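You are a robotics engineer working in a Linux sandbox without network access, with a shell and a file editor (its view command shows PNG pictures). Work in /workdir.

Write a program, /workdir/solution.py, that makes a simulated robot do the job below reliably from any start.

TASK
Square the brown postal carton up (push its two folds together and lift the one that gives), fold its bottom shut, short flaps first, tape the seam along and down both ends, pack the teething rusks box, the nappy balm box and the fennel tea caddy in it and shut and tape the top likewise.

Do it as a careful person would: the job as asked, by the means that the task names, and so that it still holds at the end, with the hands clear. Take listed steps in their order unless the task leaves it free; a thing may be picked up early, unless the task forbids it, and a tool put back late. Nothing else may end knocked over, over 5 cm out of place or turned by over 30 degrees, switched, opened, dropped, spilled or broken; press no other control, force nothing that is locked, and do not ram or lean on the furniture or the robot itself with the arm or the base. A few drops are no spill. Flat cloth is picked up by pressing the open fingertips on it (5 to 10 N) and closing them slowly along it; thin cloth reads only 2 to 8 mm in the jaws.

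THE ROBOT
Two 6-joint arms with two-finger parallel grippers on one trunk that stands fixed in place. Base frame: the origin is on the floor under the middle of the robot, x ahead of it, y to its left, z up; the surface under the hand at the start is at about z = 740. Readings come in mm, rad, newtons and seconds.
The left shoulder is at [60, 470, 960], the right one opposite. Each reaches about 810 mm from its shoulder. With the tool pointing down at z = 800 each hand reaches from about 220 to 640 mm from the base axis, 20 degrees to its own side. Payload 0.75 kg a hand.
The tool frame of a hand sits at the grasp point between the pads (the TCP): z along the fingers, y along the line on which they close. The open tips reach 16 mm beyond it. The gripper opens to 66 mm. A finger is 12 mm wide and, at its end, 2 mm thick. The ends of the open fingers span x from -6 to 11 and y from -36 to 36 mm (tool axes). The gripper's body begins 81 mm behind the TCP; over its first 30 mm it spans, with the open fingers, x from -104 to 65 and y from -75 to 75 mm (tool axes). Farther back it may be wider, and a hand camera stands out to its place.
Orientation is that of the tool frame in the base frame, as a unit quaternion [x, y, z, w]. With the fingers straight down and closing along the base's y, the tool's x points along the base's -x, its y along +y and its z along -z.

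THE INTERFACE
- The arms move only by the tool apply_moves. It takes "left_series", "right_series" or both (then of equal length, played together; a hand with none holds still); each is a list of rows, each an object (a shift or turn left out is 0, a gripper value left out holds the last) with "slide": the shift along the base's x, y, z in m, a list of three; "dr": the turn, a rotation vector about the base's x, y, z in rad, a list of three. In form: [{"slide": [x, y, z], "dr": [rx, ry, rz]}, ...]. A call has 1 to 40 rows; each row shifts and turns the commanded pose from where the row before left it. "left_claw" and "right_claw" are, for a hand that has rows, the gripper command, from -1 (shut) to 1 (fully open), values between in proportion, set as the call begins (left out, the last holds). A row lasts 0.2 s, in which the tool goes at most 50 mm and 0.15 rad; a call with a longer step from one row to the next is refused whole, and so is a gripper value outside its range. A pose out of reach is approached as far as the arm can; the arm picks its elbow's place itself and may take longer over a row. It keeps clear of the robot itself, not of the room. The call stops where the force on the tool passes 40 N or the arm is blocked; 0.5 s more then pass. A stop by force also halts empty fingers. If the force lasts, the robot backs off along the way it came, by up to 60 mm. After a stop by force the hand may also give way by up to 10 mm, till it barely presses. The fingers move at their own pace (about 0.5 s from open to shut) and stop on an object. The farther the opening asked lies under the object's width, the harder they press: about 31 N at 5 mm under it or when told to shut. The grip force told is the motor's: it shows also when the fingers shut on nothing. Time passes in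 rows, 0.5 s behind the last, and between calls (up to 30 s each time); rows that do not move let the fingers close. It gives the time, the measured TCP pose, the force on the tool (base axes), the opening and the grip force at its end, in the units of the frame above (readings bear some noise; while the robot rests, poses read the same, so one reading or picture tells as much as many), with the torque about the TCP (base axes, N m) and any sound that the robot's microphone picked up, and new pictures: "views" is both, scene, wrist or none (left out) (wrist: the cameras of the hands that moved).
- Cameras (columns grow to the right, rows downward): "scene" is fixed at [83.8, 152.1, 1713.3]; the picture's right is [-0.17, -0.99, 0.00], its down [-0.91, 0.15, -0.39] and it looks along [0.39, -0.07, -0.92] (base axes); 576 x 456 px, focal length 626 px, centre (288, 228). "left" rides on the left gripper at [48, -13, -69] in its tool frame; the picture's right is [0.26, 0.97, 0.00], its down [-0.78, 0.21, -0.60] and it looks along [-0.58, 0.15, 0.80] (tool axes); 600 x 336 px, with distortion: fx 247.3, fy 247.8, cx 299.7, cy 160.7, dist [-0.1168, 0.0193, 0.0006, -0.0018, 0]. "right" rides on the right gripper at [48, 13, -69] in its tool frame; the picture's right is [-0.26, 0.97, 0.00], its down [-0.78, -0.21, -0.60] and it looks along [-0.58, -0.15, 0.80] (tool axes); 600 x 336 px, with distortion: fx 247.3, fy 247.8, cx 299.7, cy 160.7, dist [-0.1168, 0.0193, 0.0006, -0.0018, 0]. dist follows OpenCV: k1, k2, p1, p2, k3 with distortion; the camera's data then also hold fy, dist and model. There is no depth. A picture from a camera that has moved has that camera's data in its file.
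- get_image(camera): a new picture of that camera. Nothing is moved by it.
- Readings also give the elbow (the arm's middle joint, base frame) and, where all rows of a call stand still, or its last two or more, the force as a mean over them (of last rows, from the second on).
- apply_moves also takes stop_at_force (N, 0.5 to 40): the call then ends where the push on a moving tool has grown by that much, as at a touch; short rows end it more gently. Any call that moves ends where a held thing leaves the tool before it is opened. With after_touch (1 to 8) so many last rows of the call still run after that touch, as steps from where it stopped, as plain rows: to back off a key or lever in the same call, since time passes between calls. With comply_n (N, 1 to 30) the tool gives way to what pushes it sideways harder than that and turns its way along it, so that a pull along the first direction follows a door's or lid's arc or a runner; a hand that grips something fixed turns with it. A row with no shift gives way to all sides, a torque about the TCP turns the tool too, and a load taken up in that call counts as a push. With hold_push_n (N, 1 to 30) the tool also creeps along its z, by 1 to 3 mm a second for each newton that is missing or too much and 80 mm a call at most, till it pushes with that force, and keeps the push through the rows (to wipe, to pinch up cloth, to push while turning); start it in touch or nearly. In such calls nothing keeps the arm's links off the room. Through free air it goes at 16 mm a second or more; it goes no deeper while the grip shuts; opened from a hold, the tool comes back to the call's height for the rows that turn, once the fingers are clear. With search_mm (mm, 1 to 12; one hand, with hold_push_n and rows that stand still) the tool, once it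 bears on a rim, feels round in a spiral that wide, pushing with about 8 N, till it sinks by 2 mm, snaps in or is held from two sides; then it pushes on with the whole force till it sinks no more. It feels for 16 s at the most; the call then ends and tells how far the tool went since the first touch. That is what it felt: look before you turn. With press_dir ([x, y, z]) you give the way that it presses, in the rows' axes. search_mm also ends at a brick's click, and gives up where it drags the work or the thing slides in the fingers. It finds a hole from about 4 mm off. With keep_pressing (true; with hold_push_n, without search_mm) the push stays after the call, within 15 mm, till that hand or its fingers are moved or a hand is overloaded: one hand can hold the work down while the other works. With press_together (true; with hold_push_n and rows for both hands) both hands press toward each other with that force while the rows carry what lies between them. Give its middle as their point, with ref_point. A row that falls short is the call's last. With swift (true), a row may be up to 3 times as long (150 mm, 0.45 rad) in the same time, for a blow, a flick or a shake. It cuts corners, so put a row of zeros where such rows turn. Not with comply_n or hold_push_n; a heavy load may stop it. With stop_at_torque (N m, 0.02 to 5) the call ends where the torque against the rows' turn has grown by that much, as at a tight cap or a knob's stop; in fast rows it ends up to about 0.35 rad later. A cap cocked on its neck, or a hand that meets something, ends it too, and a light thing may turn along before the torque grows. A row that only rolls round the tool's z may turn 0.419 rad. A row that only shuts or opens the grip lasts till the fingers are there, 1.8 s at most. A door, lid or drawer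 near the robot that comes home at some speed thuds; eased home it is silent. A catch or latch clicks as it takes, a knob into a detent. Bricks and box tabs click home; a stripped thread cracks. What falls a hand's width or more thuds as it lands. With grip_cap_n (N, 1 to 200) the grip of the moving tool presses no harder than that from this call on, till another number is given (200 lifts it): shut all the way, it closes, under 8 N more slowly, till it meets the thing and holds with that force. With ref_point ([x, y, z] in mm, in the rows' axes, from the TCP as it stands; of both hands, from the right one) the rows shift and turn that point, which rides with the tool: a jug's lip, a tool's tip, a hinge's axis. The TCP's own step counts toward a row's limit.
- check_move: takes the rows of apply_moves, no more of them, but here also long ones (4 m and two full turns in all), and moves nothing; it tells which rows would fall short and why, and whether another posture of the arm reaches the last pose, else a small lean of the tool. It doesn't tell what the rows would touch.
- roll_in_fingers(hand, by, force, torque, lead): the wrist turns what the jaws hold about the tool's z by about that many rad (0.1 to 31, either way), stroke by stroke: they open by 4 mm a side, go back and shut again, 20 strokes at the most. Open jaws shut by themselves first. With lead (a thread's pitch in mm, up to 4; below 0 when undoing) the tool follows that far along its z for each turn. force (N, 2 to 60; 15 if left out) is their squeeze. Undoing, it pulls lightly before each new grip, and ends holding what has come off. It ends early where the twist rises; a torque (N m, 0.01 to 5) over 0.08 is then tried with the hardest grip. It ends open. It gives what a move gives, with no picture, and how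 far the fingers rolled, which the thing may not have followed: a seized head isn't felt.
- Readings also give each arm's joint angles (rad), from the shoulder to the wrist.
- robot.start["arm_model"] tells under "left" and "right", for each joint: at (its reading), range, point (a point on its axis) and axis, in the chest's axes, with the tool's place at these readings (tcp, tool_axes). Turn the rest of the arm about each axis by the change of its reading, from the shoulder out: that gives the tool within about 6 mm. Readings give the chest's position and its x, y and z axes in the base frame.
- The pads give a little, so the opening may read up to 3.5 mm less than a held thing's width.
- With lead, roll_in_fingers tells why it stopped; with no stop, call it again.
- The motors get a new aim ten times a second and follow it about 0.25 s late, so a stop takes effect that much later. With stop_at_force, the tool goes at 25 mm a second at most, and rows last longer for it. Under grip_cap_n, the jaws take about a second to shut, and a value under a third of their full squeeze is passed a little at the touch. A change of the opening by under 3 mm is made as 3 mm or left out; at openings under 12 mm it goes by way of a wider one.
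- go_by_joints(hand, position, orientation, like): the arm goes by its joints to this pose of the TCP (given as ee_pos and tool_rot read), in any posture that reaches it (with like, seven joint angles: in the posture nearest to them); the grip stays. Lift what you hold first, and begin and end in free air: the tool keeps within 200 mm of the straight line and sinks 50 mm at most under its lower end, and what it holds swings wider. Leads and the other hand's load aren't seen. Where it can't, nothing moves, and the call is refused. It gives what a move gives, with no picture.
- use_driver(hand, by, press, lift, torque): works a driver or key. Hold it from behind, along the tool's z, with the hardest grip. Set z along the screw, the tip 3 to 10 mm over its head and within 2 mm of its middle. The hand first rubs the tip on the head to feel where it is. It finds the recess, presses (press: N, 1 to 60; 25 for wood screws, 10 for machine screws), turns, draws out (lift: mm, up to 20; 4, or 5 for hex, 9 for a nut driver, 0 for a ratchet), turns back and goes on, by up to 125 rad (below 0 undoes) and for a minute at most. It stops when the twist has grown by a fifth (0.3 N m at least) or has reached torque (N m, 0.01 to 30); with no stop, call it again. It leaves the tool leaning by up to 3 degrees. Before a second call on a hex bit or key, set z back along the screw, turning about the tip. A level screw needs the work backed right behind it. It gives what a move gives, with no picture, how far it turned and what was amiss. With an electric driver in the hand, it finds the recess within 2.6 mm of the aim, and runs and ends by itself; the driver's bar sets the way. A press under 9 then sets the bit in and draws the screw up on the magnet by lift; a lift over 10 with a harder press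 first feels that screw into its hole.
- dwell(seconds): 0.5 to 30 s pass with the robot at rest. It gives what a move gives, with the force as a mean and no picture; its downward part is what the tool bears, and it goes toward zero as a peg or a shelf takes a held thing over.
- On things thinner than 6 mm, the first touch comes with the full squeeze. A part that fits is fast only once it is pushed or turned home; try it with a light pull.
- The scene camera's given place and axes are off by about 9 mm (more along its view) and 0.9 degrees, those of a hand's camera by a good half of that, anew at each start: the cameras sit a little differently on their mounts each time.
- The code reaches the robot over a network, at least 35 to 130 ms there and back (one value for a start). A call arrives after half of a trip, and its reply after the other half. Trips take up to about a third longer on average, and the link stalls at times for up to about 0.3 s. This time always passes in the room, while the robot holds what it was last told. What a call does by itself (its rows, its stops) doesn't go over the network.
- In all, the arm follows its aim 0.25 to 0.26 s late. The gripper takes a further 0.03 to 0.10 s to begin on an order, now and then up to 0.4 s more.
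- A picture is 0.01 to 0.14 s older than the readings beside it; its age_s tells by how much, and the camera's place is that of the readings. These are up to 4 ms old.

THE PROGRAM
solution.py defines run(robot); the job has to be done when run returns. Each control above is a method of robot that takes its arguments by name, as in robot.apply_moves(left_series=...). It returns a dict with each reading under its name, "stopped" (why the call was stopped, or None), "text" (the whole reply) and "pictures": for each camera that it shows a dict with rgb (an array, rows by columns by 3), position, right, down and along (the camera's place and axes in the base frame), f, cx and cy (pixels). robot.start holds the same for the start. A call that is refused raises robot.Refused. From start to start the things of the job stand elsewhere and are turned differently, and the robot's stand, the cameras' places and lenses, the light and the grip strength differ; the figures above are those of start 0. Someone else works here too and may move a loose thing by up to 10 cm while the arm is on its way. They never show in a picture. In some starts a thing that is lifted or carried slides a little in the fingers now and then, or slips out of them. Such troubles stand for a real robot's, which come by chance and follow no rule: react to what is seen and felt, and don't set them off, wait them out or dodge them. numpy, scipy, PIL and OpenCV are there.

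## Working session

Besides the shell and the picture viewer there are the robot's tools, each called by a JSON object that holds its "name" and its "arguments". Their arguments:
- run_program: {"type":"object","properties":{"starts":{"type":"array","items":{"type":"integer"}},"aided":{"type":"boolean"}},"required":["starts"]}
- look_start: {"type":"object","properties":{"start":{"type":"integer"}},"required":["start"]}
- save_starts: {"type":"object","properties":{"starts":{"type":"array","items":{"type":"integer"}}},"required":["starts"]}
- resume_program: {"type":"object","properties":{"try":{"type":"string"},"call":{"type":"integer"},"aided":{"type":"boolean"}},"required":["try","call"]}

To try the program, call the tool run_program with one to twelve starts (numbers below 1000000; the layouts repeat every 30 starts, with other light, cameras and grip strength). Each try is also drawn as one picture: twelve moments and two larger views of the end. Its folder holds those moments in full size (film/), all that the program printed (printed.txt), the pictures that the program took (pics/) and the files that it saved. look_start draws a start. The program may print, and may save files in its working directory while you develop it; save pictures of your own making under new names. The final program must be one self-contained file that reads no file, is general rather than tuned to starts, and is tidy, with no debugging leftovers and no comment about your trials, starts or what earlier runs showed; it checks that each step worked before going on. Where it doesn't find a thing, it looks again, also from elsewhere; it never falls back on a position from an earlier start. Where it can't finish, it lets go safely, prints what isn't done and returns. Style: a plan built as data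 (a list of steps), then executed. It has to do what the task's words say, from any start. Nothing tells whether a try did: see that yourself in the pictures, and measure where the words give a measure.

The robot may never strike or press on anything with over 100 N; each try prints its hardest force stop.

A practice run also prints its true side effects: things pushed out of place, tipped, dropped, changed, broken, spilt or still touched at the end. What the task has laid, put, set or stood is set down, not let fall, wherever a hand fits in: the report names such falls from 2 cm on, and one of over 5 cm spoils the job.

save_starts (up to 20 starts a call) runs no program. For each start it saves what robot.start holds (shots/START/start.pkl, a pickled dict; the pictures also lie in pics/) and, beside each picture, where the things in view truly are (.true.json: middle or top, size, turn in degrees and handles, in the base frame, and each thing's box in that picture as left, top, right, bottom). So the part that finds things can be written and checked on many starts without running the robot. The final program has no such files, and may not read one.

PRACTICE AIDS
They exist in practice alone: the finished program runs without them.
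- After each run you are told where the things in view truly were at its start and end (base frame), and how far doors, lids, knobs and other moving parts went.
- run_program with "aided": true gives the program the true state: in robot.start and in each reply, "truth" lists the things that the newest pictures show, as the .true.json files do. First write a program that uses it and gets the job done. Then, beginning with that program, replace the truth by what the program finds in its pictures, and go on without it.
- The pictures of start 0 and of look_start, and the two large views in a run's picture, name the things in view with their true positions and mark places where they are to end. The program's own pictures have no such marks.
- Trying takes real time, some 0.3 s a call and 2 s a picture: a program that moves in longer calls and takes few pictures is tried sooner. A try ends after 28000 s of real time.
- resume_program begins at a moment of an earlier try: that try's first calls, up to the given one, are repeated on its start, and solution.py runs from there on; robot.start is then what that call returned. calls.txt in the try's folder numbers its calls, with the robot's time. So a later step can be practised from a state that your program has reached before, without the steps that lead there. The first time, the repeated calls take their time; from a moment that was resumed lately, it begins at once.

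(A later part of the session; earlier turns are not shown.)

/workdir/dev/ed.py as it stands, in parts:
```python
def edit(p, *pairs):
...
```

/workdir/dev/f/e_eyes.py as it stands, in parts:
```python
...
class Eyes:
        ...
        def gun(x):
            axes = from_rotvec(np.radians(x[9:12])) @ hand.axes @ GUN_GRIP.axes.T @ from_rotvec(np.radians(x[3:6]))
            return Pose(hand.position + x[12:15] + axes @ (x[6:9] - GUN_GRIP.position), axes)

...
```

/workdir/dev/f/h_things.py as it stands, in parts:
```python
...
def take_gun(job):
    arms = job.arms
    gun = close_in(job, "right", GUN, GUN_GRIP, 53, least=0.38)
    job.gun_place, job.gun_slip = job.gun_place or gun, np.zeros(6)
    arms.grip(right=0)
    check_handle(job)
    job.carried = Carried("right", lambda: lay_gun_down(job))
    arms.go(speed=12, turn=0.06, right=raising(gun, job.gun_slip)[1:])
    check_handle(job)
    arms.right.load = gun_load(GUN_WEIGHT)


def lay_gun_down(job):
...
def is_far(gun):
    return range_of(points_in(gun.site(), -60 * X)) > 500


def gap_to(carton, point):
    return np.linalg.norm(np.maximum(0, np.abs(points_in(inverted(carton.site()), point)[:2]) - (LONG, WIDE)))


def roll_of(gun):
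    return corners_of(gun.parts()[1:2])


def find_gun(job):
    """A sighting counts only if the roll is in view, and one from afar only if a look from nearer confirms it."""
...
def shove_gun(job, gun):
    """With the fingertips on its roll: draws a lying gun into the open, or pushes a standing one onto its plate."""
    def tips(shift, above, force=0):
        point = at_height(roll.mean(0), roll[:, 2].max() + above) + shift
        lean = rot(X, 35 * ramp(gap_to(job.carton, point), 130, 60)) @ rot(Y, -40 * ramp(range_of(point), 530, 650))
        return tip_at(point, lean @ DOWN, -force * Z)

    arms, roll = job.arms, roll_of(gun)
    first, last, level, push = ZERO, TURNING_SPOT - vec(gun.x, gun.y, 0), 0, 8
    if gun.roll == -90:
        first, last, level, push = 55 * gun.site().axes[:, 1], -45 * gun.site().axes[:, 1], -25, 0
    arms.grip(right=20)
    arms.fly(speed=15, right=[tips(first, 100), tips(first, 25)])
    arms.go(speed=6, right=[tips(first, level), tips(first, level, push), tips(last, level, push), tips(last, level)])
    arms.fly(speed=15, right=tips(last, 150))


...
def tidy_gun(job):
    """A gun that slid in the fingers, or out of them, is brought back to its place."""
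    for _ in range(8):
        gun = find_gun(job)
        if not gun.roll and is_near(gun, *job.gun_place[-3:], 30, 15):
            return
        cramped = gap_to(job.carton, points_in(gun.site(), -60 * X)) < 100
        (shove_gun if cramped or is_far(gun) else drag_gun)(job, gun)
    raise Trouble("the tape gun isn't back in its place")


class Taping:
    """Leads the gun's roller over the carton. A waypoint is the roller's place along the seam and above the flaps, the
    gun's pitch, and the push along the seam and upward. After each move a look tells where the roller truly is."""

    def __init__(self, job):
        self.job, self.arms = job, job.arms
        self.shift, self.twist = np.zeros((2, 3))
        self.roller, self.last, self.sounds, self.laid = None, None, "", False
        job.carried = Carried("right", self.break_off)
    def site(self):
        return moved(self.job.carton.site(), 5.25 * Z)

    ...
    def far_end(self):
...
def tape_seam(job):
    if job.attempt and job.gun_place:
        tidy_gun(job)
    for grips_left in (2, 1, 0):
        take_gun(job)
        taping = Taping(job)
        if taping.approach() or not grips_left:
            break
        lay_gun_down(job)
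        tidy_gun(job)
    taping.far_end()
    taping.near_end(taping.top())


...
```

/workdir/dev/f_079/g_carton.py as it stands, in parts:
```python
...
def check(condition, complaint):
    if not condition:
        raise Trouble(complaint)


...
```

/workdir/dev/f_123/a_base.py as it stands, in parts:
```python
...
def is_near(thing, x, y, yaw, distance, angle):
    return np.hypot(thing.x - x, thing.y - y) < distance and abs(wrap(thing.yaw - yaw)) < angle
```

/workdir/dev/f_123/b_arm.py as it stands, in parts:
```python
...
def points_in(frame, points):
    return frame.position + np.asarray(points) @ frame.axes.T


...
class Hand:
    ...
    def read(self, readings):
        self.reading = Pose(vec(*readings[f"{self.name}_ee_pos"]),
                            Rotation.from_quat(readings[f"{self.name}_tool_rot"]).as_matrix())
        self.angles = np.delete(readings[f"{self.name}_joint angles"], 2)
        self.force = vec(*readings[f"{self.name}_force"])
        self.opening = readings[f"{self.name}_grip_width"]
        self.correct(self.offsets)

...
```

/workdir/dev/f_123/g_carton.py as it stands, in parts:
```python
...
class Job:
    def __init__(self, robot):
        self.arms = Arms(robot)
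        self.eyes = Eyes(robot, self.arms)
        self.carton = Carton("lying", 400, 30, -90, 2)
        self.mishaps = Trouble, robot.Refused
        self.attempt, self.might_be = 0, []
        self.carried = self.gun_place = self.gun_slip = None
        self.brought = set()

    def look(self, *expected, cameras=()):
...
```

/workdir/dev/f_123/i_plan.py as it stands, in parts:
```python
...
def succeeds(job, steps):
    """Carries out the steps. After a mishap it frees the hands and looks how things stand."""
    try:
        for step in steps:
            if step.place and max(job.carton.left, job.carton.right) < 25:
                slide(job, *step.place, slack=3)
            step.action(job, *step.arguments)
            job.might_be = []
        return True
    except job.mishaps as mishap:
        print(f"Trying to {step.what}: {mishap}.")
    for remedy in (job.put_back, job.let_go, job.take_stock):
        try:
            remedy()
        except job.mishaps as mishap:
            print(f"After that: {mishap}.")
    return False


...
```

```bash
cd /workdir; dev/G 126
```

```text
DROPPED
172 [422 -270 13] err [-0.4 0.5 -0.7] roll 0 0 (0, 769.0, 769.0)
175 [422 -270 13] err [63. 28. -191.] roll 0 0 (0, 769.0, 769.0)
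196 [407 -388 31] err [-3.1 2.1 0.2] roll 0 0 (0, 769.0, 769.0)
DROPPED
218 [412 -205 13] err [-159.9 -44.5 -175.6] roll -90 -90 (90, 786.0, 758.0)
221 [412 -205 13] err [150.4 19.2 6.7] roll -90 180 (90, 786.0, 758.0)
(1 unseen) 225 [412 -205 13] err [-12.4 -21.5 -7.9] roll -90 -90 (90, 786.0, 758.0)
(4 unseen) TROUBLE the isn't to be seen
260 [412 -205 13] err [-159.9 -44.1 -175.1] roll -90 -90 (90, 786.0, 758.0)
263 [412 -205 13] err [155.7 19.6 5.8] roll -90 180 (90, 786.0, 758.0)
(1 unseen) 267 [412 -205 13] err [-13.1 -20. -6.8] roll -90 -90 (90, 786.0, 758.0)
270 [412 -205 13] err [-2.3 0.4 -1.1] roll -90 -90 (90, 786.0, 758.0)
274 STOP stopped in row 2 (right hand): the force on the tool passed its limit at 44 N (the reading
TROUBLE stopped in row 2 (right hand): the force on the tool passed its limit at 44 N (the readings are from after the s
```

```bash
cd /workdir; cat > /tmp/e1.py <<'E'
exec(open('dev/ed.py').read())
edit('dev/f/h_things.py', '''def roll_of(gun):
''', '''def is_cramped(gun, carton):
    return gap_to(carton, points_in(gun.site(), -60 * X)) < 100


def roll_of(gun):
''', '''    if gun.roll == -90:
''', '''    if gun.roll == -90 and not is_cramped(gun, job.carton):
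''', '''        cramped = gap_to(job.carton, points_in(gun.site(), -60 * X)) < 100
        (shove_gun if cramped or is_far(gun) else drag_gun)(job, gun)
''', '''        (shove_gun if is_far(gun) or is_cramped(gun, job.carton) else drag_gun)(job, gun)
''', 'draws a lying gun into the open, or pushes a standing one onto its plate.', 'draws the gun into the open, or there pushes a standing one onto its plate.')
E
python3 /tmp/e1.py; dev/B from=108_start158:9 drops=4 seed=42 beside=1 dump=1
```

```text
resume /workdir/runs/108_start158 call 151
```

{"name": "resume_program", "arguments": {"try": "108_start158", "call": 151, "aided": true}}

```text
start 158: the program ran to its end; ended at 1241 s after 428 calls; force stops 0; side effects: none; picture: runs/127_start158/film.png
truly, at the start (base frame, mm): brown postal carton middle [434.0, 19.0, 742.0], turned -74.0 degrees; teething rusks box middle [552.0, 276.0, 779.0], turned -96.0 degrees; brown postal carton inside top [391.0, 6.0, 828.0], turned -74.0 degrees; nappy balm box middle [378.0, 293.0, 761.0], turned -92.0 degrees; fennel tea caddy middle [465.0, 284.0, 780.0], turned -96.0 degrees; brown postal carton back bottom flap middle [392.0, -171.0, 752.0], turned to 0.0 degrees (shut 90.0, open 0.0); brown postal carton front bottom flap middle [344.0, -8.0, 742.0], turned to 0.0 degrees (shut 90.0, open 0.0); brown postal carton left bottom flap middle [338.0, 27.0, 749.0], turned to 0.0 degrees (shut 90.0, open 0.0); cream goods tray middle [467.0, 284.0, 747.0], turned -96.0 degrees; brown postal carton back wall middle [482.0, -144.0, 752.0], turned to 178.0 degrees (shut 90.0, open 0.0); brown postal carton left wall middle [424.0, 52.0, 749.0], turned to 2.0 degrees (shut 90.0, open 0.0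); brown postal carton back top flap middle [572.0, -118.0, 752.0], turned to 0.0 degrees (shut 90.0, open 0.0); brown postal carton front top flap middle [524.0, 45.0, 742.0], turned to 0.0 degrees (shut 90.0, open 0.0); brown postal carton left top flap middle [510.0, 78.0, 749.0], turned to 0.0 degrees (shut 90.0, open 0.0); red tape gun middle [405.0, -388.0, 769.0], turned 32.0 degrees; postal carton leaflet middle [758.0, -88.0, 873.0], turned -80.0 degrees
truly, at the end (base frame, mm): brown postal carton middle [338.0, 76.0, 876.0], turned -167.0 degrees; teething rusks box middle [552.0, 276.0, 779.0], turned -96.0 degrees; brown postal carton inside top [358.0, -8.0, 921.0], turned -167.0 degrees; nappy balm box middle [378.0, 293.0, 761.0], turned -92.0 degrees; fennel tea caddy middle [465.0, 284.0, 780.0], turned -96.0 degrees; brown postal carton front bottom flap middle [346.0, 43.0, 953.0], turned to 53.3 degrees (shut 90.0, open 0.0); brown postal carton left bottom flap middle [431.0, 11.0, 918.0], turned to 96.5 degrees (shut 90.0, open 0.0); red tape gun middle [409.0, -393.0, 769.0], turned 32.0 degrees; brown postal carton back bottom flap middle [364.0, -61.0, 953.0], turned to 53.2 degrees (shut 90.0, open 0.0); brown postal carton right bottom flap middle [278.0, -29.0, 919.0], turned to 95.9 degrees (shut 90.0, open 0.0); brown postal carton left wall middle [473.0, 19.0, 876.0], turned to 87.8 degrees (shut 90.0, open 0.0); brown postal carton back wall middle [372.0, -94.0, 876.0], turned to 92.2 degrees (shut 90.0, open 0.0); brown postal carton front top flap middle [338.0, 75.0, 783.0], turned to 1.0 degrees (shut 90.0, open 0.0); brown postal carton right wall middle [236.0, -37.0, 876.0], turned to 87.8 degrees (shut 90.0, open 0.0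); brown postal carton back top flap middle [372.0, -94.0, 783.0], turned to 0.3 degrees (shut 90.0, open 0.0); brown postal carton left top flap middle [473.0, 19.0, 787.0], turned to -0.0 degrees (shut 90.0, open 0.0)
truly, parts that move: brown postal carton back bottom flap turns from 90 (shut) to 0 (open) degrees: 0 at the start, 0 to 90.4 on the way, 53.2 at the end; brown postal carton front bottom flap turns from 90 (shut) to 0 (open) degrees: 0 at the start, 0 to 90.4 on the way, 53.3 at the end; brown postal carton left bottom flap turns from 90 (shut) to 0 (open) degrees: 0 at the start, 0 to 96.7 on the way, 96.5 at the end; brown postal carton back wall turns from 90 (shut) to 0 (open) degrees: 178 at the start, 92.2 to 178 on the way, 92.2 at the end; brown postal carton left wall turns from 90 (shut) to 0 (open) degrees: 2 at the start, 2 to 87.8 on the way, 87.8 at the end; brown postal carton back top flap turns from 90 (shut) to 0 (open) degrees: 0 at the start, 0 to 3.1 on the way, 0.3 at the end; brown postal carton front top flap turns from 90 (shut) to 0 (open) degrees: 0 at the start, -1 to 1 on the way, 1 at the end; brown postal carton left top flap turns from 90 (shut) to 0 (open) degrees: 0 at the start, 0 to 0 on the way, -0 at the end
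Trying to tidy: the tape gun isn't to be seen.
The carton is packed and taped.
```

```bash
cd /workdir; dev/G 127
```

```text
DROPPED
172 [437 -197 11] err [-174.9 -44.7 -174. ] roll -90 -90 (90, 786.0, 758.0)
175 [437 -197 11] err [154.8 19.1 8.4] roll -90 180 (90, 786.0, 758.0)
(1 unseen) 179 [437 -197 11] err [-208.7 -37.7 -171.1] roll -90 180 (90, 786.0, 758.0)
182 [437 -197 11] err [-164.1 -29. -181.2] roll -90 -90 (90, 786.0, 758.0)
(3 unseen) TROUBLE the isn't to be seen
215 [437 -197 11] err [-184.6 -46.1 -173.6] roll -90 -90 (90, 786.0, 758.0)
218 [437 -197 11] err [156.6 20.1 8.3] roll -90 180 (90, 786.0, 758.0)
(1 unseen) 222 [437 -197 11] err [-208. -36.8 -171.3] roll -90 180 (90, 786.0, 758.0)
225 [437 -197 11] err [-1.7 0.9 -0.8] roll -90 -90 (90, 786.0, 758.0)
234 [418 -194 21] err [-9.7 1.1 3.1] roll 180 180 (176, 767.0, 761.0)
(1 unseen) 239 [418 -194 21] err [-189.3 -35.4 -180.1] roll 180 180 (176, 767.0, 761.0)
242 [418 -194 21] err [-3.4 1.7 1.5] roll 180 180 (176, 767.0, 761.0)
251 [442 -392 20] err [-1. 1.3 1.2] roll 180 180 (180, 769.0, 768.0)
270 [382 -395 -21] err [4.5 1. 0.2] roll -90 -90 (90, 789.0, 772.0)
289 [434 -417 -33] err [1.3 1.5 -0.8] roll 0 0 (0, 769.0, 769.0)
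308 [405 -388 33] err [-2.4 5.7 -0.7] roll 0 0 (0, 769.0, 769.0)
DROPPED
330 [409 -237 16] err [16.4 4.8 -2. ] roll -90 -90 (90, 786.0, 758.0)
(1 unseen) 335 [409 -237 16] err [1.4 -5.4 -5. ] roll -90 -90 (90, 786.0, 758.0)
338 [409 -237 16] err [-8.1 1.4 -3.5] roll -90 -90 (90, 786.0, 758.0)
347 [411 -241 37] err [-3.6 4.7 0.2] roll 180 180 (176, 767.0, 761.0)
350 [411 -241 37] err [-6.3 4.2 3.3] roll 180 180 (176, 767.0, 761.0)
370 [377 -391 -20] err [-4.6 5.6 -0.2] roll -90 -90 (90, 789.0, 772.0)
389 [434 -416 -28] err [-6.8 6.8 -0.3] roll 0 0 (0, 769.0, 769.0)
408 [407 -390 32] err [-7.3 7.4 -0.5] roll 0 0 (0, 769.0, 769.0)
DROPPED
430 [393 -208 29] err [-7.3 6.9 0. ] roll 0 0 (0, 769.0, 769.0)
433 [393 -208 29] err [53.6 28.4 125.1] roll 0 0 (0, 769.0, 769.0)
444 [452 -396 33] err [-8.1 7.1 -0.5] roll 0 0 (0, 769.0, 769.0)
464 [409 -394 31] err [-9.1 5.7 -0.2] roll 0 0 (0, 769.0, 769.0)
DROPPED
486 [458 -198 11] err [-198.3 -42. -175.8] roll -90 -90 (90, 786.0, 758.0)
(1 unseen) 491 [450 -220 0] roll None -90 None
494 [458 -198 11] err [-13.3 0.8 -1. ] roll -90 -90 (90, 786.0, 758.0)
503 [445 -194 36] err [-7.3 -0.6 -1.6] roll 180 180 (176, 767.0, 761.0)
(1 unseen) 508 [396 -224 33] roll None 180 None
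511 [445 -194 36] err [-11.2 0.8 0. ] roll 180 180 (176, 767.0, 761.0)
520 [450 -391 37] err [-12.6 3. -0.5] roll 180 180 (176, 767.0, 761.0)
540 [388 -396 -30] err [-7.6 1.2 -0.8] roll -90 -90 (90, 789.0, 772.0)
559 [434 -417 -28] err [-11.1 2.3 -1.5] roll 0 0 (0, 769.0, 769.0)
578 [409 -393 32] err [-11.1 4.9 -0.8] roll 0 0 (0, 769.0, 769.0)
```

```bash
cd /workdir; cat > /tmp/e1.py <<'E'
exec(open('dev/ed.py').read())
edit('dev/f/h_things.py', ('''    for _ in range(8):
        gun = find_gun(job)''', 'class Taping'), '''    moves = 0
    while job.gun_astray:
        gun = find_gun(job)
        job.gun_astray = gun.roll != 0 or not is_near(gun, *job.gun_place[-3:], 30, 15)
        if job.gun_astray:
            moves += 1
            check(moves < 8, "the tape gun isn't back in its place")
            (shove_gun if is_far(gun) or is_cramped(gun, job.carton) else drag_gun)(job, gun)


''', '''    job.gun_place, job.gun_slip = job.gun_place or gun, np.zeros(6)
''', '''    job.gun_place, job.gun_slip, job.gun_astray = job.gun_place or gun, np.zeros(6), True
''', '''    if job.attempt and job.gun_place:
        tidy_gun(job)
    for grips_left in (2, 1, 0):
''', '''    for grips_left in (2, 1, 0):
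        tidy_gun(job)
''', '''        lay_gun_down(job)
        tidy_gun(job)
    taping.far_end()
''', '''        lay_gun_down(job)
    taping.far_end()
''')
edit('dev/f/g_carton.py', '''        self.brought = set()
''', '''        self.brought, self.gun_astray = set(), False
''')
edit('dev/f/i_plan.py', '''    for remedy in (job.put_back, job.let_go, job.take_stock):
        try:
            remedy()
''', '''    for remedy in (Job.put_back, Job.let_go, tidy_gun, Job.take_stock):
        try:
            remedy(job)
''')
E
python3 /tmp/e1.py; sed -n 140,600p dev/f/g_carton.py
```

```text
        return tip_at(self.arc(opening) - below * Z, slanted(-1, tilt), force * toward_stop)

    def astride(self, opening, above=0, down=0):
        """Open fingers on both sides of the lifted fold; pushing it down drives it on along its arc."""
        axes = slanted(-1, 90 - opening / 2)
        point = self.arc(opening) + (1.5 + above) * Z + axes[:, 2] * (14 * cosd(opening / 2) - 3.5) / sind(opening / 2)
        return tip_at(point, axes, -(2.2 + down * cosd(opening)) / sind(opening) * (down > 0) * X - down * Z)

    def span(self):
        return np.linalg.norm(self.arms.left.tip - self.arms.right.tip)

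    def take_hold(self, lift):
        """Feels for the table, then pushes the right fold, just above its crease, until the left one meets the stop."""
        arms, right = self.arms, self.arms.right

        def beside(side, above):
            return tip_at((self.stop if side > 0 else self.fold + 12 * X) + above * Z, slanted(side, 22))

        def poke(along, force=0):
            return tip_at(self.arc(self.opening) + along * X - (self.opening > 6) * 2 * Z, slanted(-1, 22), -force * X)

        def miss():
            return self.site.axes.T @ right.miss()

        arms.grip(left=6, right=0)
        site = self.site = self.job.approach(arms.fly, **both(beside, [90 + 100 * sind(self.job.carton.opening)]))
        self.opening = self.job.carton.opening if self.job.carton.opening > 6 else 2
        feelers = ["left", "right"] if self.opening < 12 else ["left"]
        arms.fly(site, 15, **{name: beside(HANDS[name], 20) for name in feelers})
        arms.touch(site, **{name: beside(HANDS[name], 0) for name in feelers})
        self.stop, self.fold[2] = self.tip(arms.left), self.tip(arms.hands[feelers[-1]])[2] + lift
        arms.go(site, 6, left=self.backstop()._replace(force=-8 * Z), right=poke(14))
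        for _ in range(4):
            arms.go(site, 2, right=[poke(12), poke(6)])
            right.trim(1, Z)
            if abs(miss()[2]) < 0.8:
                break
        held_back = 3.5 + max(0, miss()[0])
        for along in range(-2, -50, -4):
            arms.go(site, 2, right=poke(along))
            if miss()[0] > held_back:
                break
            right.trim(0.6, Z)
        check(miss()[0] > held_back, "the fingers missed the fold")
        self.fold[0] += along + miss()[0]
        arms.go(site, 2, left=self.backstop(9), right=poke(0, 6))

    def prise_open(self):
        """Lifts the fold a little and pushes ever harder until the walls part, which brings the folds closer."""
        arms, span = self.arms, self.span()

        def lift(opening, force):
            return self.push(self.opening + opening, 0, 28)._replace(force=-force * X)

        if self.opening < 12:
            arms.go(self.site, 5, left=[self.backstop(10), self.backstop(12)], right=[lift(8, 7), lift(8, 13)])
            for force in (12, 16, 20, 24):
                arms.go(self.site, 5, rest=2, left=self.backstop(force), right=lift(18, force))
                if self.span() < span - 3:
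                    break
        stages = ((24, 6), (35, 4))
        arms.go(self.site, 6, left=[self.backstop(force) for _, force in stages],
                right=[self.push(max(opening, self.opening + 18), force, 28) for opening, force in stages])
        check(self.span() < span - 9, "the fold didn't give")

    def seen_at(self, opening):
        return Carton("lying", *within(self.site, Pose(at_height(self.fold - 290 * X, 0) + 15 * Y, DOWN)).position[:2],
                      heading(self.site.axes[:, 0]), opening)

    def push_square(self):
        """Carries the half-open carton to where there is room, and bends it well past square, as it springs back."""
        arms, site, least = self.arms, self.site, min(self.opening + 18, 80)

        def push(opening, *how):
            return self.push(max(opening, least), *how)

        arms.go(site, 6, left=self.backstop(3), right=[push(48, 3, 30, 1), push(60, 3, 30, 2)])
        arms.go(site, 2, left=self.backstop(2, above=5))
        site = self.site = Carton("lying", *SQUARING_PLACE).site()
        arms.go(site, 6, left=[self.backstop(4, 22, 7), self.backstop(3, 30, 7), self.backstop(3, 40, 7)],
                right=[push(60, 4, 30, 2), push(72, 3, 38, 3), push(80, 3, 45, 3)])
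        arms.go(site, right=self.push(80, 0, 45, 3)._replace(force=-2 * X))
        arms.grip(right=28)
        above = arms.touch(site, right=self.astride(80)._replace(force=-2 * X))["right"]
        arms.go(site, 3, right=[self.astride(80, above, 10), self.astride(84, above, 11)])
        arms.go(site, 5, rest=0, right=[self.astride(88, above, 11), self.astride(94, above, 10)],
                left=[moved(self.backstop(0, 40, 12), -15 * X), moved(self.backstop(0, 42, 40), -35 * X)])
        arms.fly(site, 25, left=moved(self.backstop(0, 45, 200), -160 * X))
        over = ((100, 9), (107, 8), (114, 7), (120, 6), (126, 5), (132, 5))
        arms.go(site, 6, rest=2, right=[self.astride(opening, above, down) for opening, down in over])
        arms.wait(30)
        arms.wait(30)
        back = ((125, 3), (115, 3), (105, 3), (97, 3), (90, 2), (80, 0))
        arms.go(site, 6, right=[self.astride(opening, above, down) for opening, down in back])
        arms.fly(site, 8, right=moved(self.astride(80, above), 25 * X + 40 * Z))


def square_up(job):
    if job.carton.opening > 76:
        return
    squaring = Squaring(job)
    job.might_be = [Carton("lying", *SQUARING_PLACE)]
    squaring.take_hold((9, 8, 10)[job.attempt % 3])
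    squaring.prise_open()
    squaring.push_square()
    check(job.look(squaring.seen_at(86), squaring.seen_at(50)).opening > 76, "the carton sprang back")


# ---------------------------------------------------------------- moving the squared carton

INVERTED_PLACE, BOTTOM_TAPING_PLACE = (345, -18, 90), (385, -70, 11)
PACKING_PLACE, SHUTTING_PLACE, TOP_TAPING_PLACE = (378, 45, 0), (358, -55, -25), (385, -70, 13)


def tumble(job, grips, start, end, axis, heights, over):
    """Lifts the carton, rolls it by a quarter about an axis of the frame it is held by, and lowers it. `heights` are
    that frame's before and after, and `end` gives its place and axes but for the roll; it stops `over` that."""
    frames = []
    for t in np.linspace(0, 1, 11):
        position, axes, _ = between(start, end, t)
        height = TABLE + heights[0] * cosd(90 * t) + heights[1] * sind(90 * t) + 18
        frames.append(Pose(at_height(position, height), axes @ rot(axis, 90 * t)))
    job.arms.go(speed=11, turn=0.06, **carried(grips, frames))
    down = moved(frames[-1], (over - 18) * Z)
    job.arms.go(down, 4, **grips)
    return down


def check_pinch(job):
    check(all(0.3 < hand.opening < 6 for hand in job.arms.hands.values()), "a hand missed its flap")


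def stand_up(job):
    """Takes the lying carton by its short bottom flaps and stands it on its top flaps."""
    arms = job.arms

    def site(carton):
        return moved(carton.frame(), 58 * cosd(carton.opening) * carton.frame().axes[:, 0])

    def pinch(side, back=0, above=0):
        axes = rot(X, -10) @ axes_zy(Y, -X)
        return Pose(vec(-122 * side, -119, 58 + above) - back * axes[:, 2], axes)

    if job.carton.stance == "inverted":
        return
    job.might_be = [Carton("inverted", *INVERTED_PLACE)]
    arms.grip(left=43, right=43)
    arms.fly(site(job.carton), **both(pinch, [60, 120]))
    frame = job.approach(arms.fly, site, **both(pinch, [60, 10]))
    check(job.carton.opening > 76, "the carton isn't square")
    arms.fly(frame, 10, **both(pinch, [45]))
    arms.go(frame, 8, **both(pinch))
    arms.grip(left=0, right=0)
    check_pinch(job)
    frame = tumble(job, both(pinch), frame, Pose(vec(345, -20, 0), rot(Z, -90)), -X, (88.5, 136.5), 3)
    arms.grip(left=40, right=40)
    arms.go(frame, 15, **both(pinch, [28]))
    arms.swing(left=Pose(vec(300, 300, 1060), DOWN), right=Pose(vec(300, -330, 1060), DOWN))
    job.look(*job.might_be)


# Where along the seam each hand pinches its long flap, and how it is held, so that both wrists stay within range.
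ACROSS = {1: (0, rot(Y, 15) @ axes_zx(-Z, X)), -1: (-30, rot(Y, -52) @ axes_zx(-Z, -X))}
TURNING = {1: (0, rot(Y, 3) @ DOWN), -1: (-25, rot(Y, -45) @ DOWN)}
ALONG = {1: (0, DOWN), -1: (0, DOWN)}
BY_THE_ENDS = {1: (45, DOWN), -1: (45, DOWN)}


def long_pinch(holds, reach=66):
    def pinch(side, angle, back=0, force=0):
        along, axes = holds[side]
        flap = rot(X, side * (angle[side] if isinstance(angle, dict) else angle))
        point = vec(along, side * WIDE, LONG_WALL - SHORT_WALL) + flap @ (reach * Z - back * axes[:, 2])
        return tip_at(point, flap @ axes, -force * Z)
    return pinch


def long_angles(carton):
    return {1: np.clip(carton.left, -30, 20), -1: np.clip(carton.right, -30, 20)}


def take_long_flaps(job, pinch):
    arms = job.arms
    site = job.approach(arms.fly, **both(pinch, (long_angles(job.carton), 55)))
    arms.fly(site, 10, **both(pinch, [long_angles(job.carton)]))
    arms.grip(left=0, right=0)
    check_pinch(job)
    return site


def bend_out(job, site, pinch, angle, force):
    """Bends both pinched long flaps outward by this angle, eases them back to where they will rest, and lets go."""
    arms, rest = job.arms, -0.57 * (angle - 10)
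    arms.go(site, 10, 0.06, 3, **both(pinch, *[(a, 0, force) for a in np.linspace(0, -angle, 6)]))
    arms.go(site, 10, 0.06, **both(pinch, *[[a] for a in np.linspace(-angle, rest, 4)]))
    arms.grip(left=40, right=40)
    arms.fly(site, 20, **both(pinch, (rest, 60)))
    return rest


def spread_long_flaps(job, holds=ACROSS, angle=34, force=4):
    """Makes room for the hands between the long flaps."""
    arms, pinch = job.arms, long_pinch(holds)
    angles = long_angles(job.carton)
    if job.attempt and max(angles.values()) < -0.3 * angle:
        return
    arms.grip(left=40, right=40)
    arms.fly(job.carton.site(), **both(pinch, (angles, 110)))
    site = take_long_flaps(job, pinch)
    rest = bend_out(job, site, pinch, angle, force)
    arms.fly(site, 20, **both(pinch, (0, 120)))
    carton = job.look(job.carton._replace(left=rest, right=rest))
    check(max(carton.left, carton.right) < -4, "the long flaps didn't stay spread")


def slide(job, x, y, yaw, slack=1):
    """Slides the standing carton to this place by its long flaps, and again if it ends up too far off."""
    arms = job.arms
    for _ in range(3):
        if is_near(job.carton, x, y, yaw, 9 * slack, 4 * slack):
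            return
        holds = ALONG if job.carton.yaw < 50 else TURNING if yaw < 50 else ACROSS
        pinch, angles = long_pinch(holds), long_angles(job.carton)
        arms.grip(left=40, right=40)
        arms.swing(job.carton.site(), **both(pinch, (angles, 90 if holds is ALONG else 62)))
        site, angles = take_long_flaps(job, pinch), long_angles(job.carton)
        goal = job.carton._replace(x=x, y=y, yaw=yaw)
        job.might_be = [goal, goal._replace(yaw=(job.carton.yaw + yaw) / 2)]
        frames = [between(site, goal.site(), t) for t in np.linspace(0, 1, 10)]
        arms.go(speed=11, turn=0.08, rest=2, **carried(both(pinch, [angles]), frames))
        arms.grip(left=40, right=40)
        arms.fly(goal.site(), 20, **both(pinch, (angles, 70 if holds is ALONG else 50)))
        job.look(goal)
    check(is_near(job.carton, x, y, yaw, 15 * slack, 6 * slack), "the carton didn't slide into place")


def tip_over(job):
    """Clamps the inverted carton between the hands and rolls it onto its far end."""
    arms = job.arms

    def site(carton):
        return within(carton.site(), Pose(vec(-25, 0, -SHORT_WALL), np.eye(3)))

    def clamp(side, half, force=0, above=0, tilt=0):
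        return tip_at(vec(0, side * half, above), rot(X, side * (tilt - 90)) @ axes_zx(-Z, side * Y), -side * force * Y)

    if job.carton.stance == "on end":
        return
    job.might_be = [Carton("on end", 412, -20, 0)]
    arms.swing(site(job.carton), **both(clamp, (170, 0, 170, 40)))
    arms.grip(left=63, right=63)
    frame = job.approach(arms.fly, site, **both(clamp, (150, 0, 100, 30)))
    arms.fly(frame, **both(clamp, (115, 0, 20, 15), [105]))
    arms.go(frame, 4, **both(clamp, [88.5], (88.5, 10)))
    frame = tumble(job, both(clamp, (88.5, 10)), frame, Pose(vec(410, -20, 0), np.eye(3)), Y, (136.5, 148.5), -3)
    arms.go(moved(frame, 3 * Z), 4, **both(clamp, [88.5], [110]))
    arms.fly(moved(frame, 63 * Z), **both(clamp, [140]))
    job.look(*job.might_be)


def set_upright(job):
    """Takes the carton by its long top flaps, sets it on its bottom and spreads those flaps."""
    arms, pinch = job.arms, long_pinch(BY_THE_ENDS, 60)

    def site(carton):
        return moved(carton.site(), -SHORT_WALL * carton.site().axes[:, 2])

    def hold(side, back=0, above=0, out=0):
        return moved(pinch(side, 0, back), vec(above, side * out, SHORT_WALL))

    if job.carton.stance == "upright":
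        return spread_long_flaps(job, ALONG, 52, 0)
    job.might_be = [Carton("upright", *PACKING_PLACE)]
    arms.swing(**both(lambda side: Pose(vec(300, 260 * side - 20, 1000), rot(Y, -45) @ DOWN)))
    arms.grip(left=43, right=43)
    arms.fly(site(job.carton), **both(hold, (70, 30, 60)))
    frame = job.approach(arms.fly, site, **both(hold, (60, 10)))
    arms.fly(frame, 10, **both(hold, [45]))
    arms.go(frame, 8, **both(hold))
    arms.grip(left=0, right=0)
    check_pinch(job)
    frame = tumble(job, both(hold), frame, Pose(vec(372, 45, 0), rot(Y, -90)), Y, (123.5, 52.25), -5)
    frame = moved(frame, SHORT_WALL * Z)
    rest = bend_out(job, frame, pinch, 52, 0)
    arms.fly(frame, 20, **both(lambda side: moved(pinch(side, rest, 110), 40 * side * Y)))
    job.look(job.might_be[0]._replace(left=rest, right=rest))


# ---------------------------------------------------------------- folding the flaps

def on_flap(outward, hinge, radius, angle, axes, off, force):
    """Fingertips `off` the outer face of a flap that is folded in by this angle, `radius` from its hinge."""
    normal = outward * cosd(angle) + Z * sind(angle)
    return tip_at(hinge + radius * (Z * cosd(angle) - outward * sind(angle)) + off * normal, axes, -force * normal)


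def on_short_flap(end, angle, off, force, tilt, roll=0):
    axes = rot(X, roll) @ rot(Y, end * tilt) @ axes_zx(-Z, -end * X)
    off += 2 + 6 * abs(cosd(angle + tilt))
    return on_flap(end * X, end * LONG * X, np.interp(angle, [90, 150], [66, 60]), angle, axes, off, force)


def on_long_flap(side, angle, off=0, force=0):
    tilt = np.interp(angle, [-25, 40, 90], [58, 42, 35])
    axes = rot(X, -side * tilt) @ axes_zx(-Z, -side * Y)
    off += 2 + 6 * abs(cosd(angle + tilt))
    return on_flap(side * Y, vec(20, side * WIDE, 3.5), np.interp(angle, [40, 90], [68, 56]), angle, axes, off, force)


def beside(side, along=20, out=170, above=130):
    return tip_at(vec(along, side * out, above), rot(X, -side * 40) @ axes_zx(-Z, -side * Y))


def short_fold(*angles):
    return [(angle, 0, min(angle / 25, 4)) for angle in angles]


OVERBEND, EASE_BACK = short_fold(105, 120, 130, 140, 155), [[angle] for angle in (140, 125, 110, 95, 80)]


def fold_bottom_short_flaps(job):
    """Bends both short flaps far into the empty carton, so that they spring back no farther than level."""
    arms = job.arms

    def push(side, angle, off=0, force=0):
        return on_short_flap(side, angle, off, force, np.interp(angle, [0, 70, 100, 150], [40, 30, 22, 0]))

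    def above(side):
        return tip_at(vec(150 * side, 0, 150), rot(Y, 30 * side) @ axes_zx(-Z, -side * X))

    def on_the_way(side):
        return tip_at(vec(190 * side, 0, 190), rot(Y, 20 * side) @ axes_zx(-Z, Y))

    arms.fly(job.carton.site(), **both(on_the_way))
    arms.grip(left=59, right=59)
    site = job.approach(arms.fly, **both(above))
    arms.fly(site, 15, **both(push, (0, 30), (0, 12)))
    arms.go(site, 6, **both(push, *short_fold(0, 15, 30, 45, 60, 75, 90), *OVERBEND))
    arms.wait(15)
    arms.go(site, 8, **both(push, *EASE_BACK))
    arms.fly(site, **both(above))
    carton = job.look(job.carton._replace(near=100, far=100), cameras=HANDS)
    check(min(carton.near, carton.far) > 84, "the short flaps sprang back")


def fold_top_short_flaps(job):
    """Bends the far flap well in, over the empty half, and the near one, over the goods, until it is level."""
    arms = job.arms

    def push(side, angle, off=0, force=0):
        if side > 0:
            return on_short_flap(-1, angle, off, force, np.interp(angle, [0, 70, 100], [40, 30, 25]))
        tilt = np.interp(angle, [0, 70, 100, 150], [25, 15, 10, -5])
        return on_short_flap(1, angle, off, force, tilt, np.interp(angle, [0, 30, 60], [30, 15, 0]))

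    def above(side, angle, off, height):
        pose = push(side, angle, off)
        return tip_at(at_height(pose.position + TO_TIP * pose.axes[:, 2], height), pose.axes)

    arms.grip(left=50, right=50)
    site = job.approach(arms.swing, **both(above, (0, 30, 140)))
    arms.fly(site, 15, **both(push, (0, 30), (0, 12)))
    arms.go(site, 6, **both(push, *short_fold(0, 15, 30, 45, 60, 75, 92)))
    arms.go(site, 6, right=both(push, *OVERBEND)["right"])
    arms.wait(15)
    arms.go(site, 8, left=[push(1, angle) for angle in (85, 75, 65, 55, 45)], right=both(push, *EASE_BACK)["right"])
    arms.fly(site, left=above(1, 30, 0, 130), right=above(-1, 50, 0, 130))
    carton = job.look(*(job.carton._replace(near=55, far=far) for far in (98, 78, 58)), cameras=HANDS)
    check(carton.far > 84, "the far flap sprang back")


def long_fold(first):
    angles = (first, 0, 15, 30, 45, 60, 75, 90)
    return [(angle, 0, np.interp(angle, [first, 30, 90], [0, 3, 8.5])) for angle in angles]


def check_pressed(*hands):
    for hand in hands:
        check(np.linalg.norm(hand.miss()) < 11, f"the {hand.name} long flap doesn't go down")


def fold_bottom_long_flaps(job):
    arms = job.arms
    arms.grip(left=59, right=59)
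    site = job.approach(arms.swing if job.attempt else arms.fly, **both(beside))
    arms.fly(site, 15, **both(on_long_flap, (-15, 35), (-15, 12)))
    arms.go(site, 6, **both(on_long_flap, *long_fold(-15)))
    check_pressed(arms.left, arms.right)


def fold_top_long_flaps(job):
    """The left hand keeps the near flap level until the right long flap lies on it."""
    arms = job.arms

    def on_near_flap(angle, off=0, force=0):
        axes = rot(Y, -np.interp(angle, [0, 60, 90], [30, 20, 10])) @ rot(Z, -15) @ axes_zx(-Z, -Y)
        return on_flap(-X, vec(-LONG, 35, 0), np.interp(angle, [0, 90], [66, 55]), angle, axes, off + 4, force)

    def fold(name):
        arms.fly(site, 15, **{name: both(on_long_flap, (-23, 35), (-23, 12))[name]})
        arms.go(site, 6, **{name: both(on_long_flap, *long_fold(-23))[name]})
        check_pressed(arms.hands[name])

    if job.carton.near > 80:
        arms.grip(left=59, right=59)
        site = job.approach(arms.swing, **both(beside, (20, 180)))
        fold("right")
        return fold("left")
    arms.grip(left=0, right=59)
    site = job.approach(arms.swing, left=on_near_flap(50, 75), right=beside(-1, out=180))
    arms.go(site, 8, rest=2, left=[on_near_flap(*stage) for stage in ((50, 15), (60, 0, 2), (75, 0, 3), (92, 0, 4))])
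    fold("right")
    arms.fly(site, 15, left=[on_near_flap(90, 10), on_near_flap(90, 115)._replace(axes=on_near_flap(40).axes)])
    arms.fly(site, left=beside(1, out=180))
    arms.grip(left=59)
    fold("left")


HOLDING = rot(Z, -25) @ rot(Y, -38) @ DOWN


def hold_shut(job):
    """The left hand takes over both long flaps, one finger on each, near the seam's near end."""
    arms, site = job.arms, job.carton.site()

    def across_seam(angle, off=0, force=0):
        return moved(on_flap(Y, vec(-70, WIDE - 30, 7.2), 57, angle, HOLDING, 1.75, force), off * Z)

    arms.wait(5)
    arms.go(site, 8, rest=0, left=[on_long_flap(1, angle) for angle in (80, 65, 50, 35)])
    arms.fly(site, left=[beside(1, 0, 120, 120), tip_at(vec(-70, 90, 120), rot(Z, -25) @ rot(Y, -20) @ DOWN),
                         across_seam(45, 45)])
    arms.grip(left=OPEN)
    arms.fly(site, 10, left=across_seam(45, 12))
    stages = ((50, 1), (60, 3), (75, 6), (90, 10), (90, 14))
    arms.go(site, 5, rest=2, left=[across_seam(angle, 0, force) for angle, force in stages])
    arms.go(site, 5, rest=0, right=on_long_flap(-1, 90))
    arms.fly(site, 20, right=[on_long_flap(-1, 90, 25), beside(-1, above=120)])
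    arms.swing(right=CLEAR["right"])
    angles = (90, 90), (90, 52), (52, 52), (-10, -10)
    states = [job.carton._replace(left=left, right=right, near=92, far=92) for left, right in angles]
    check(job.stays(*states, cameras=["left"]), "the carton got pushed aside")
    check(min(job.carton.left, job.carton.right) > 70, "a long flap got away")
```

```bash
cd /workdir; awk 'length>120{print FILENAME": "FNR}' dev/f/*.py; dev/B
```

```text
(no output)
```

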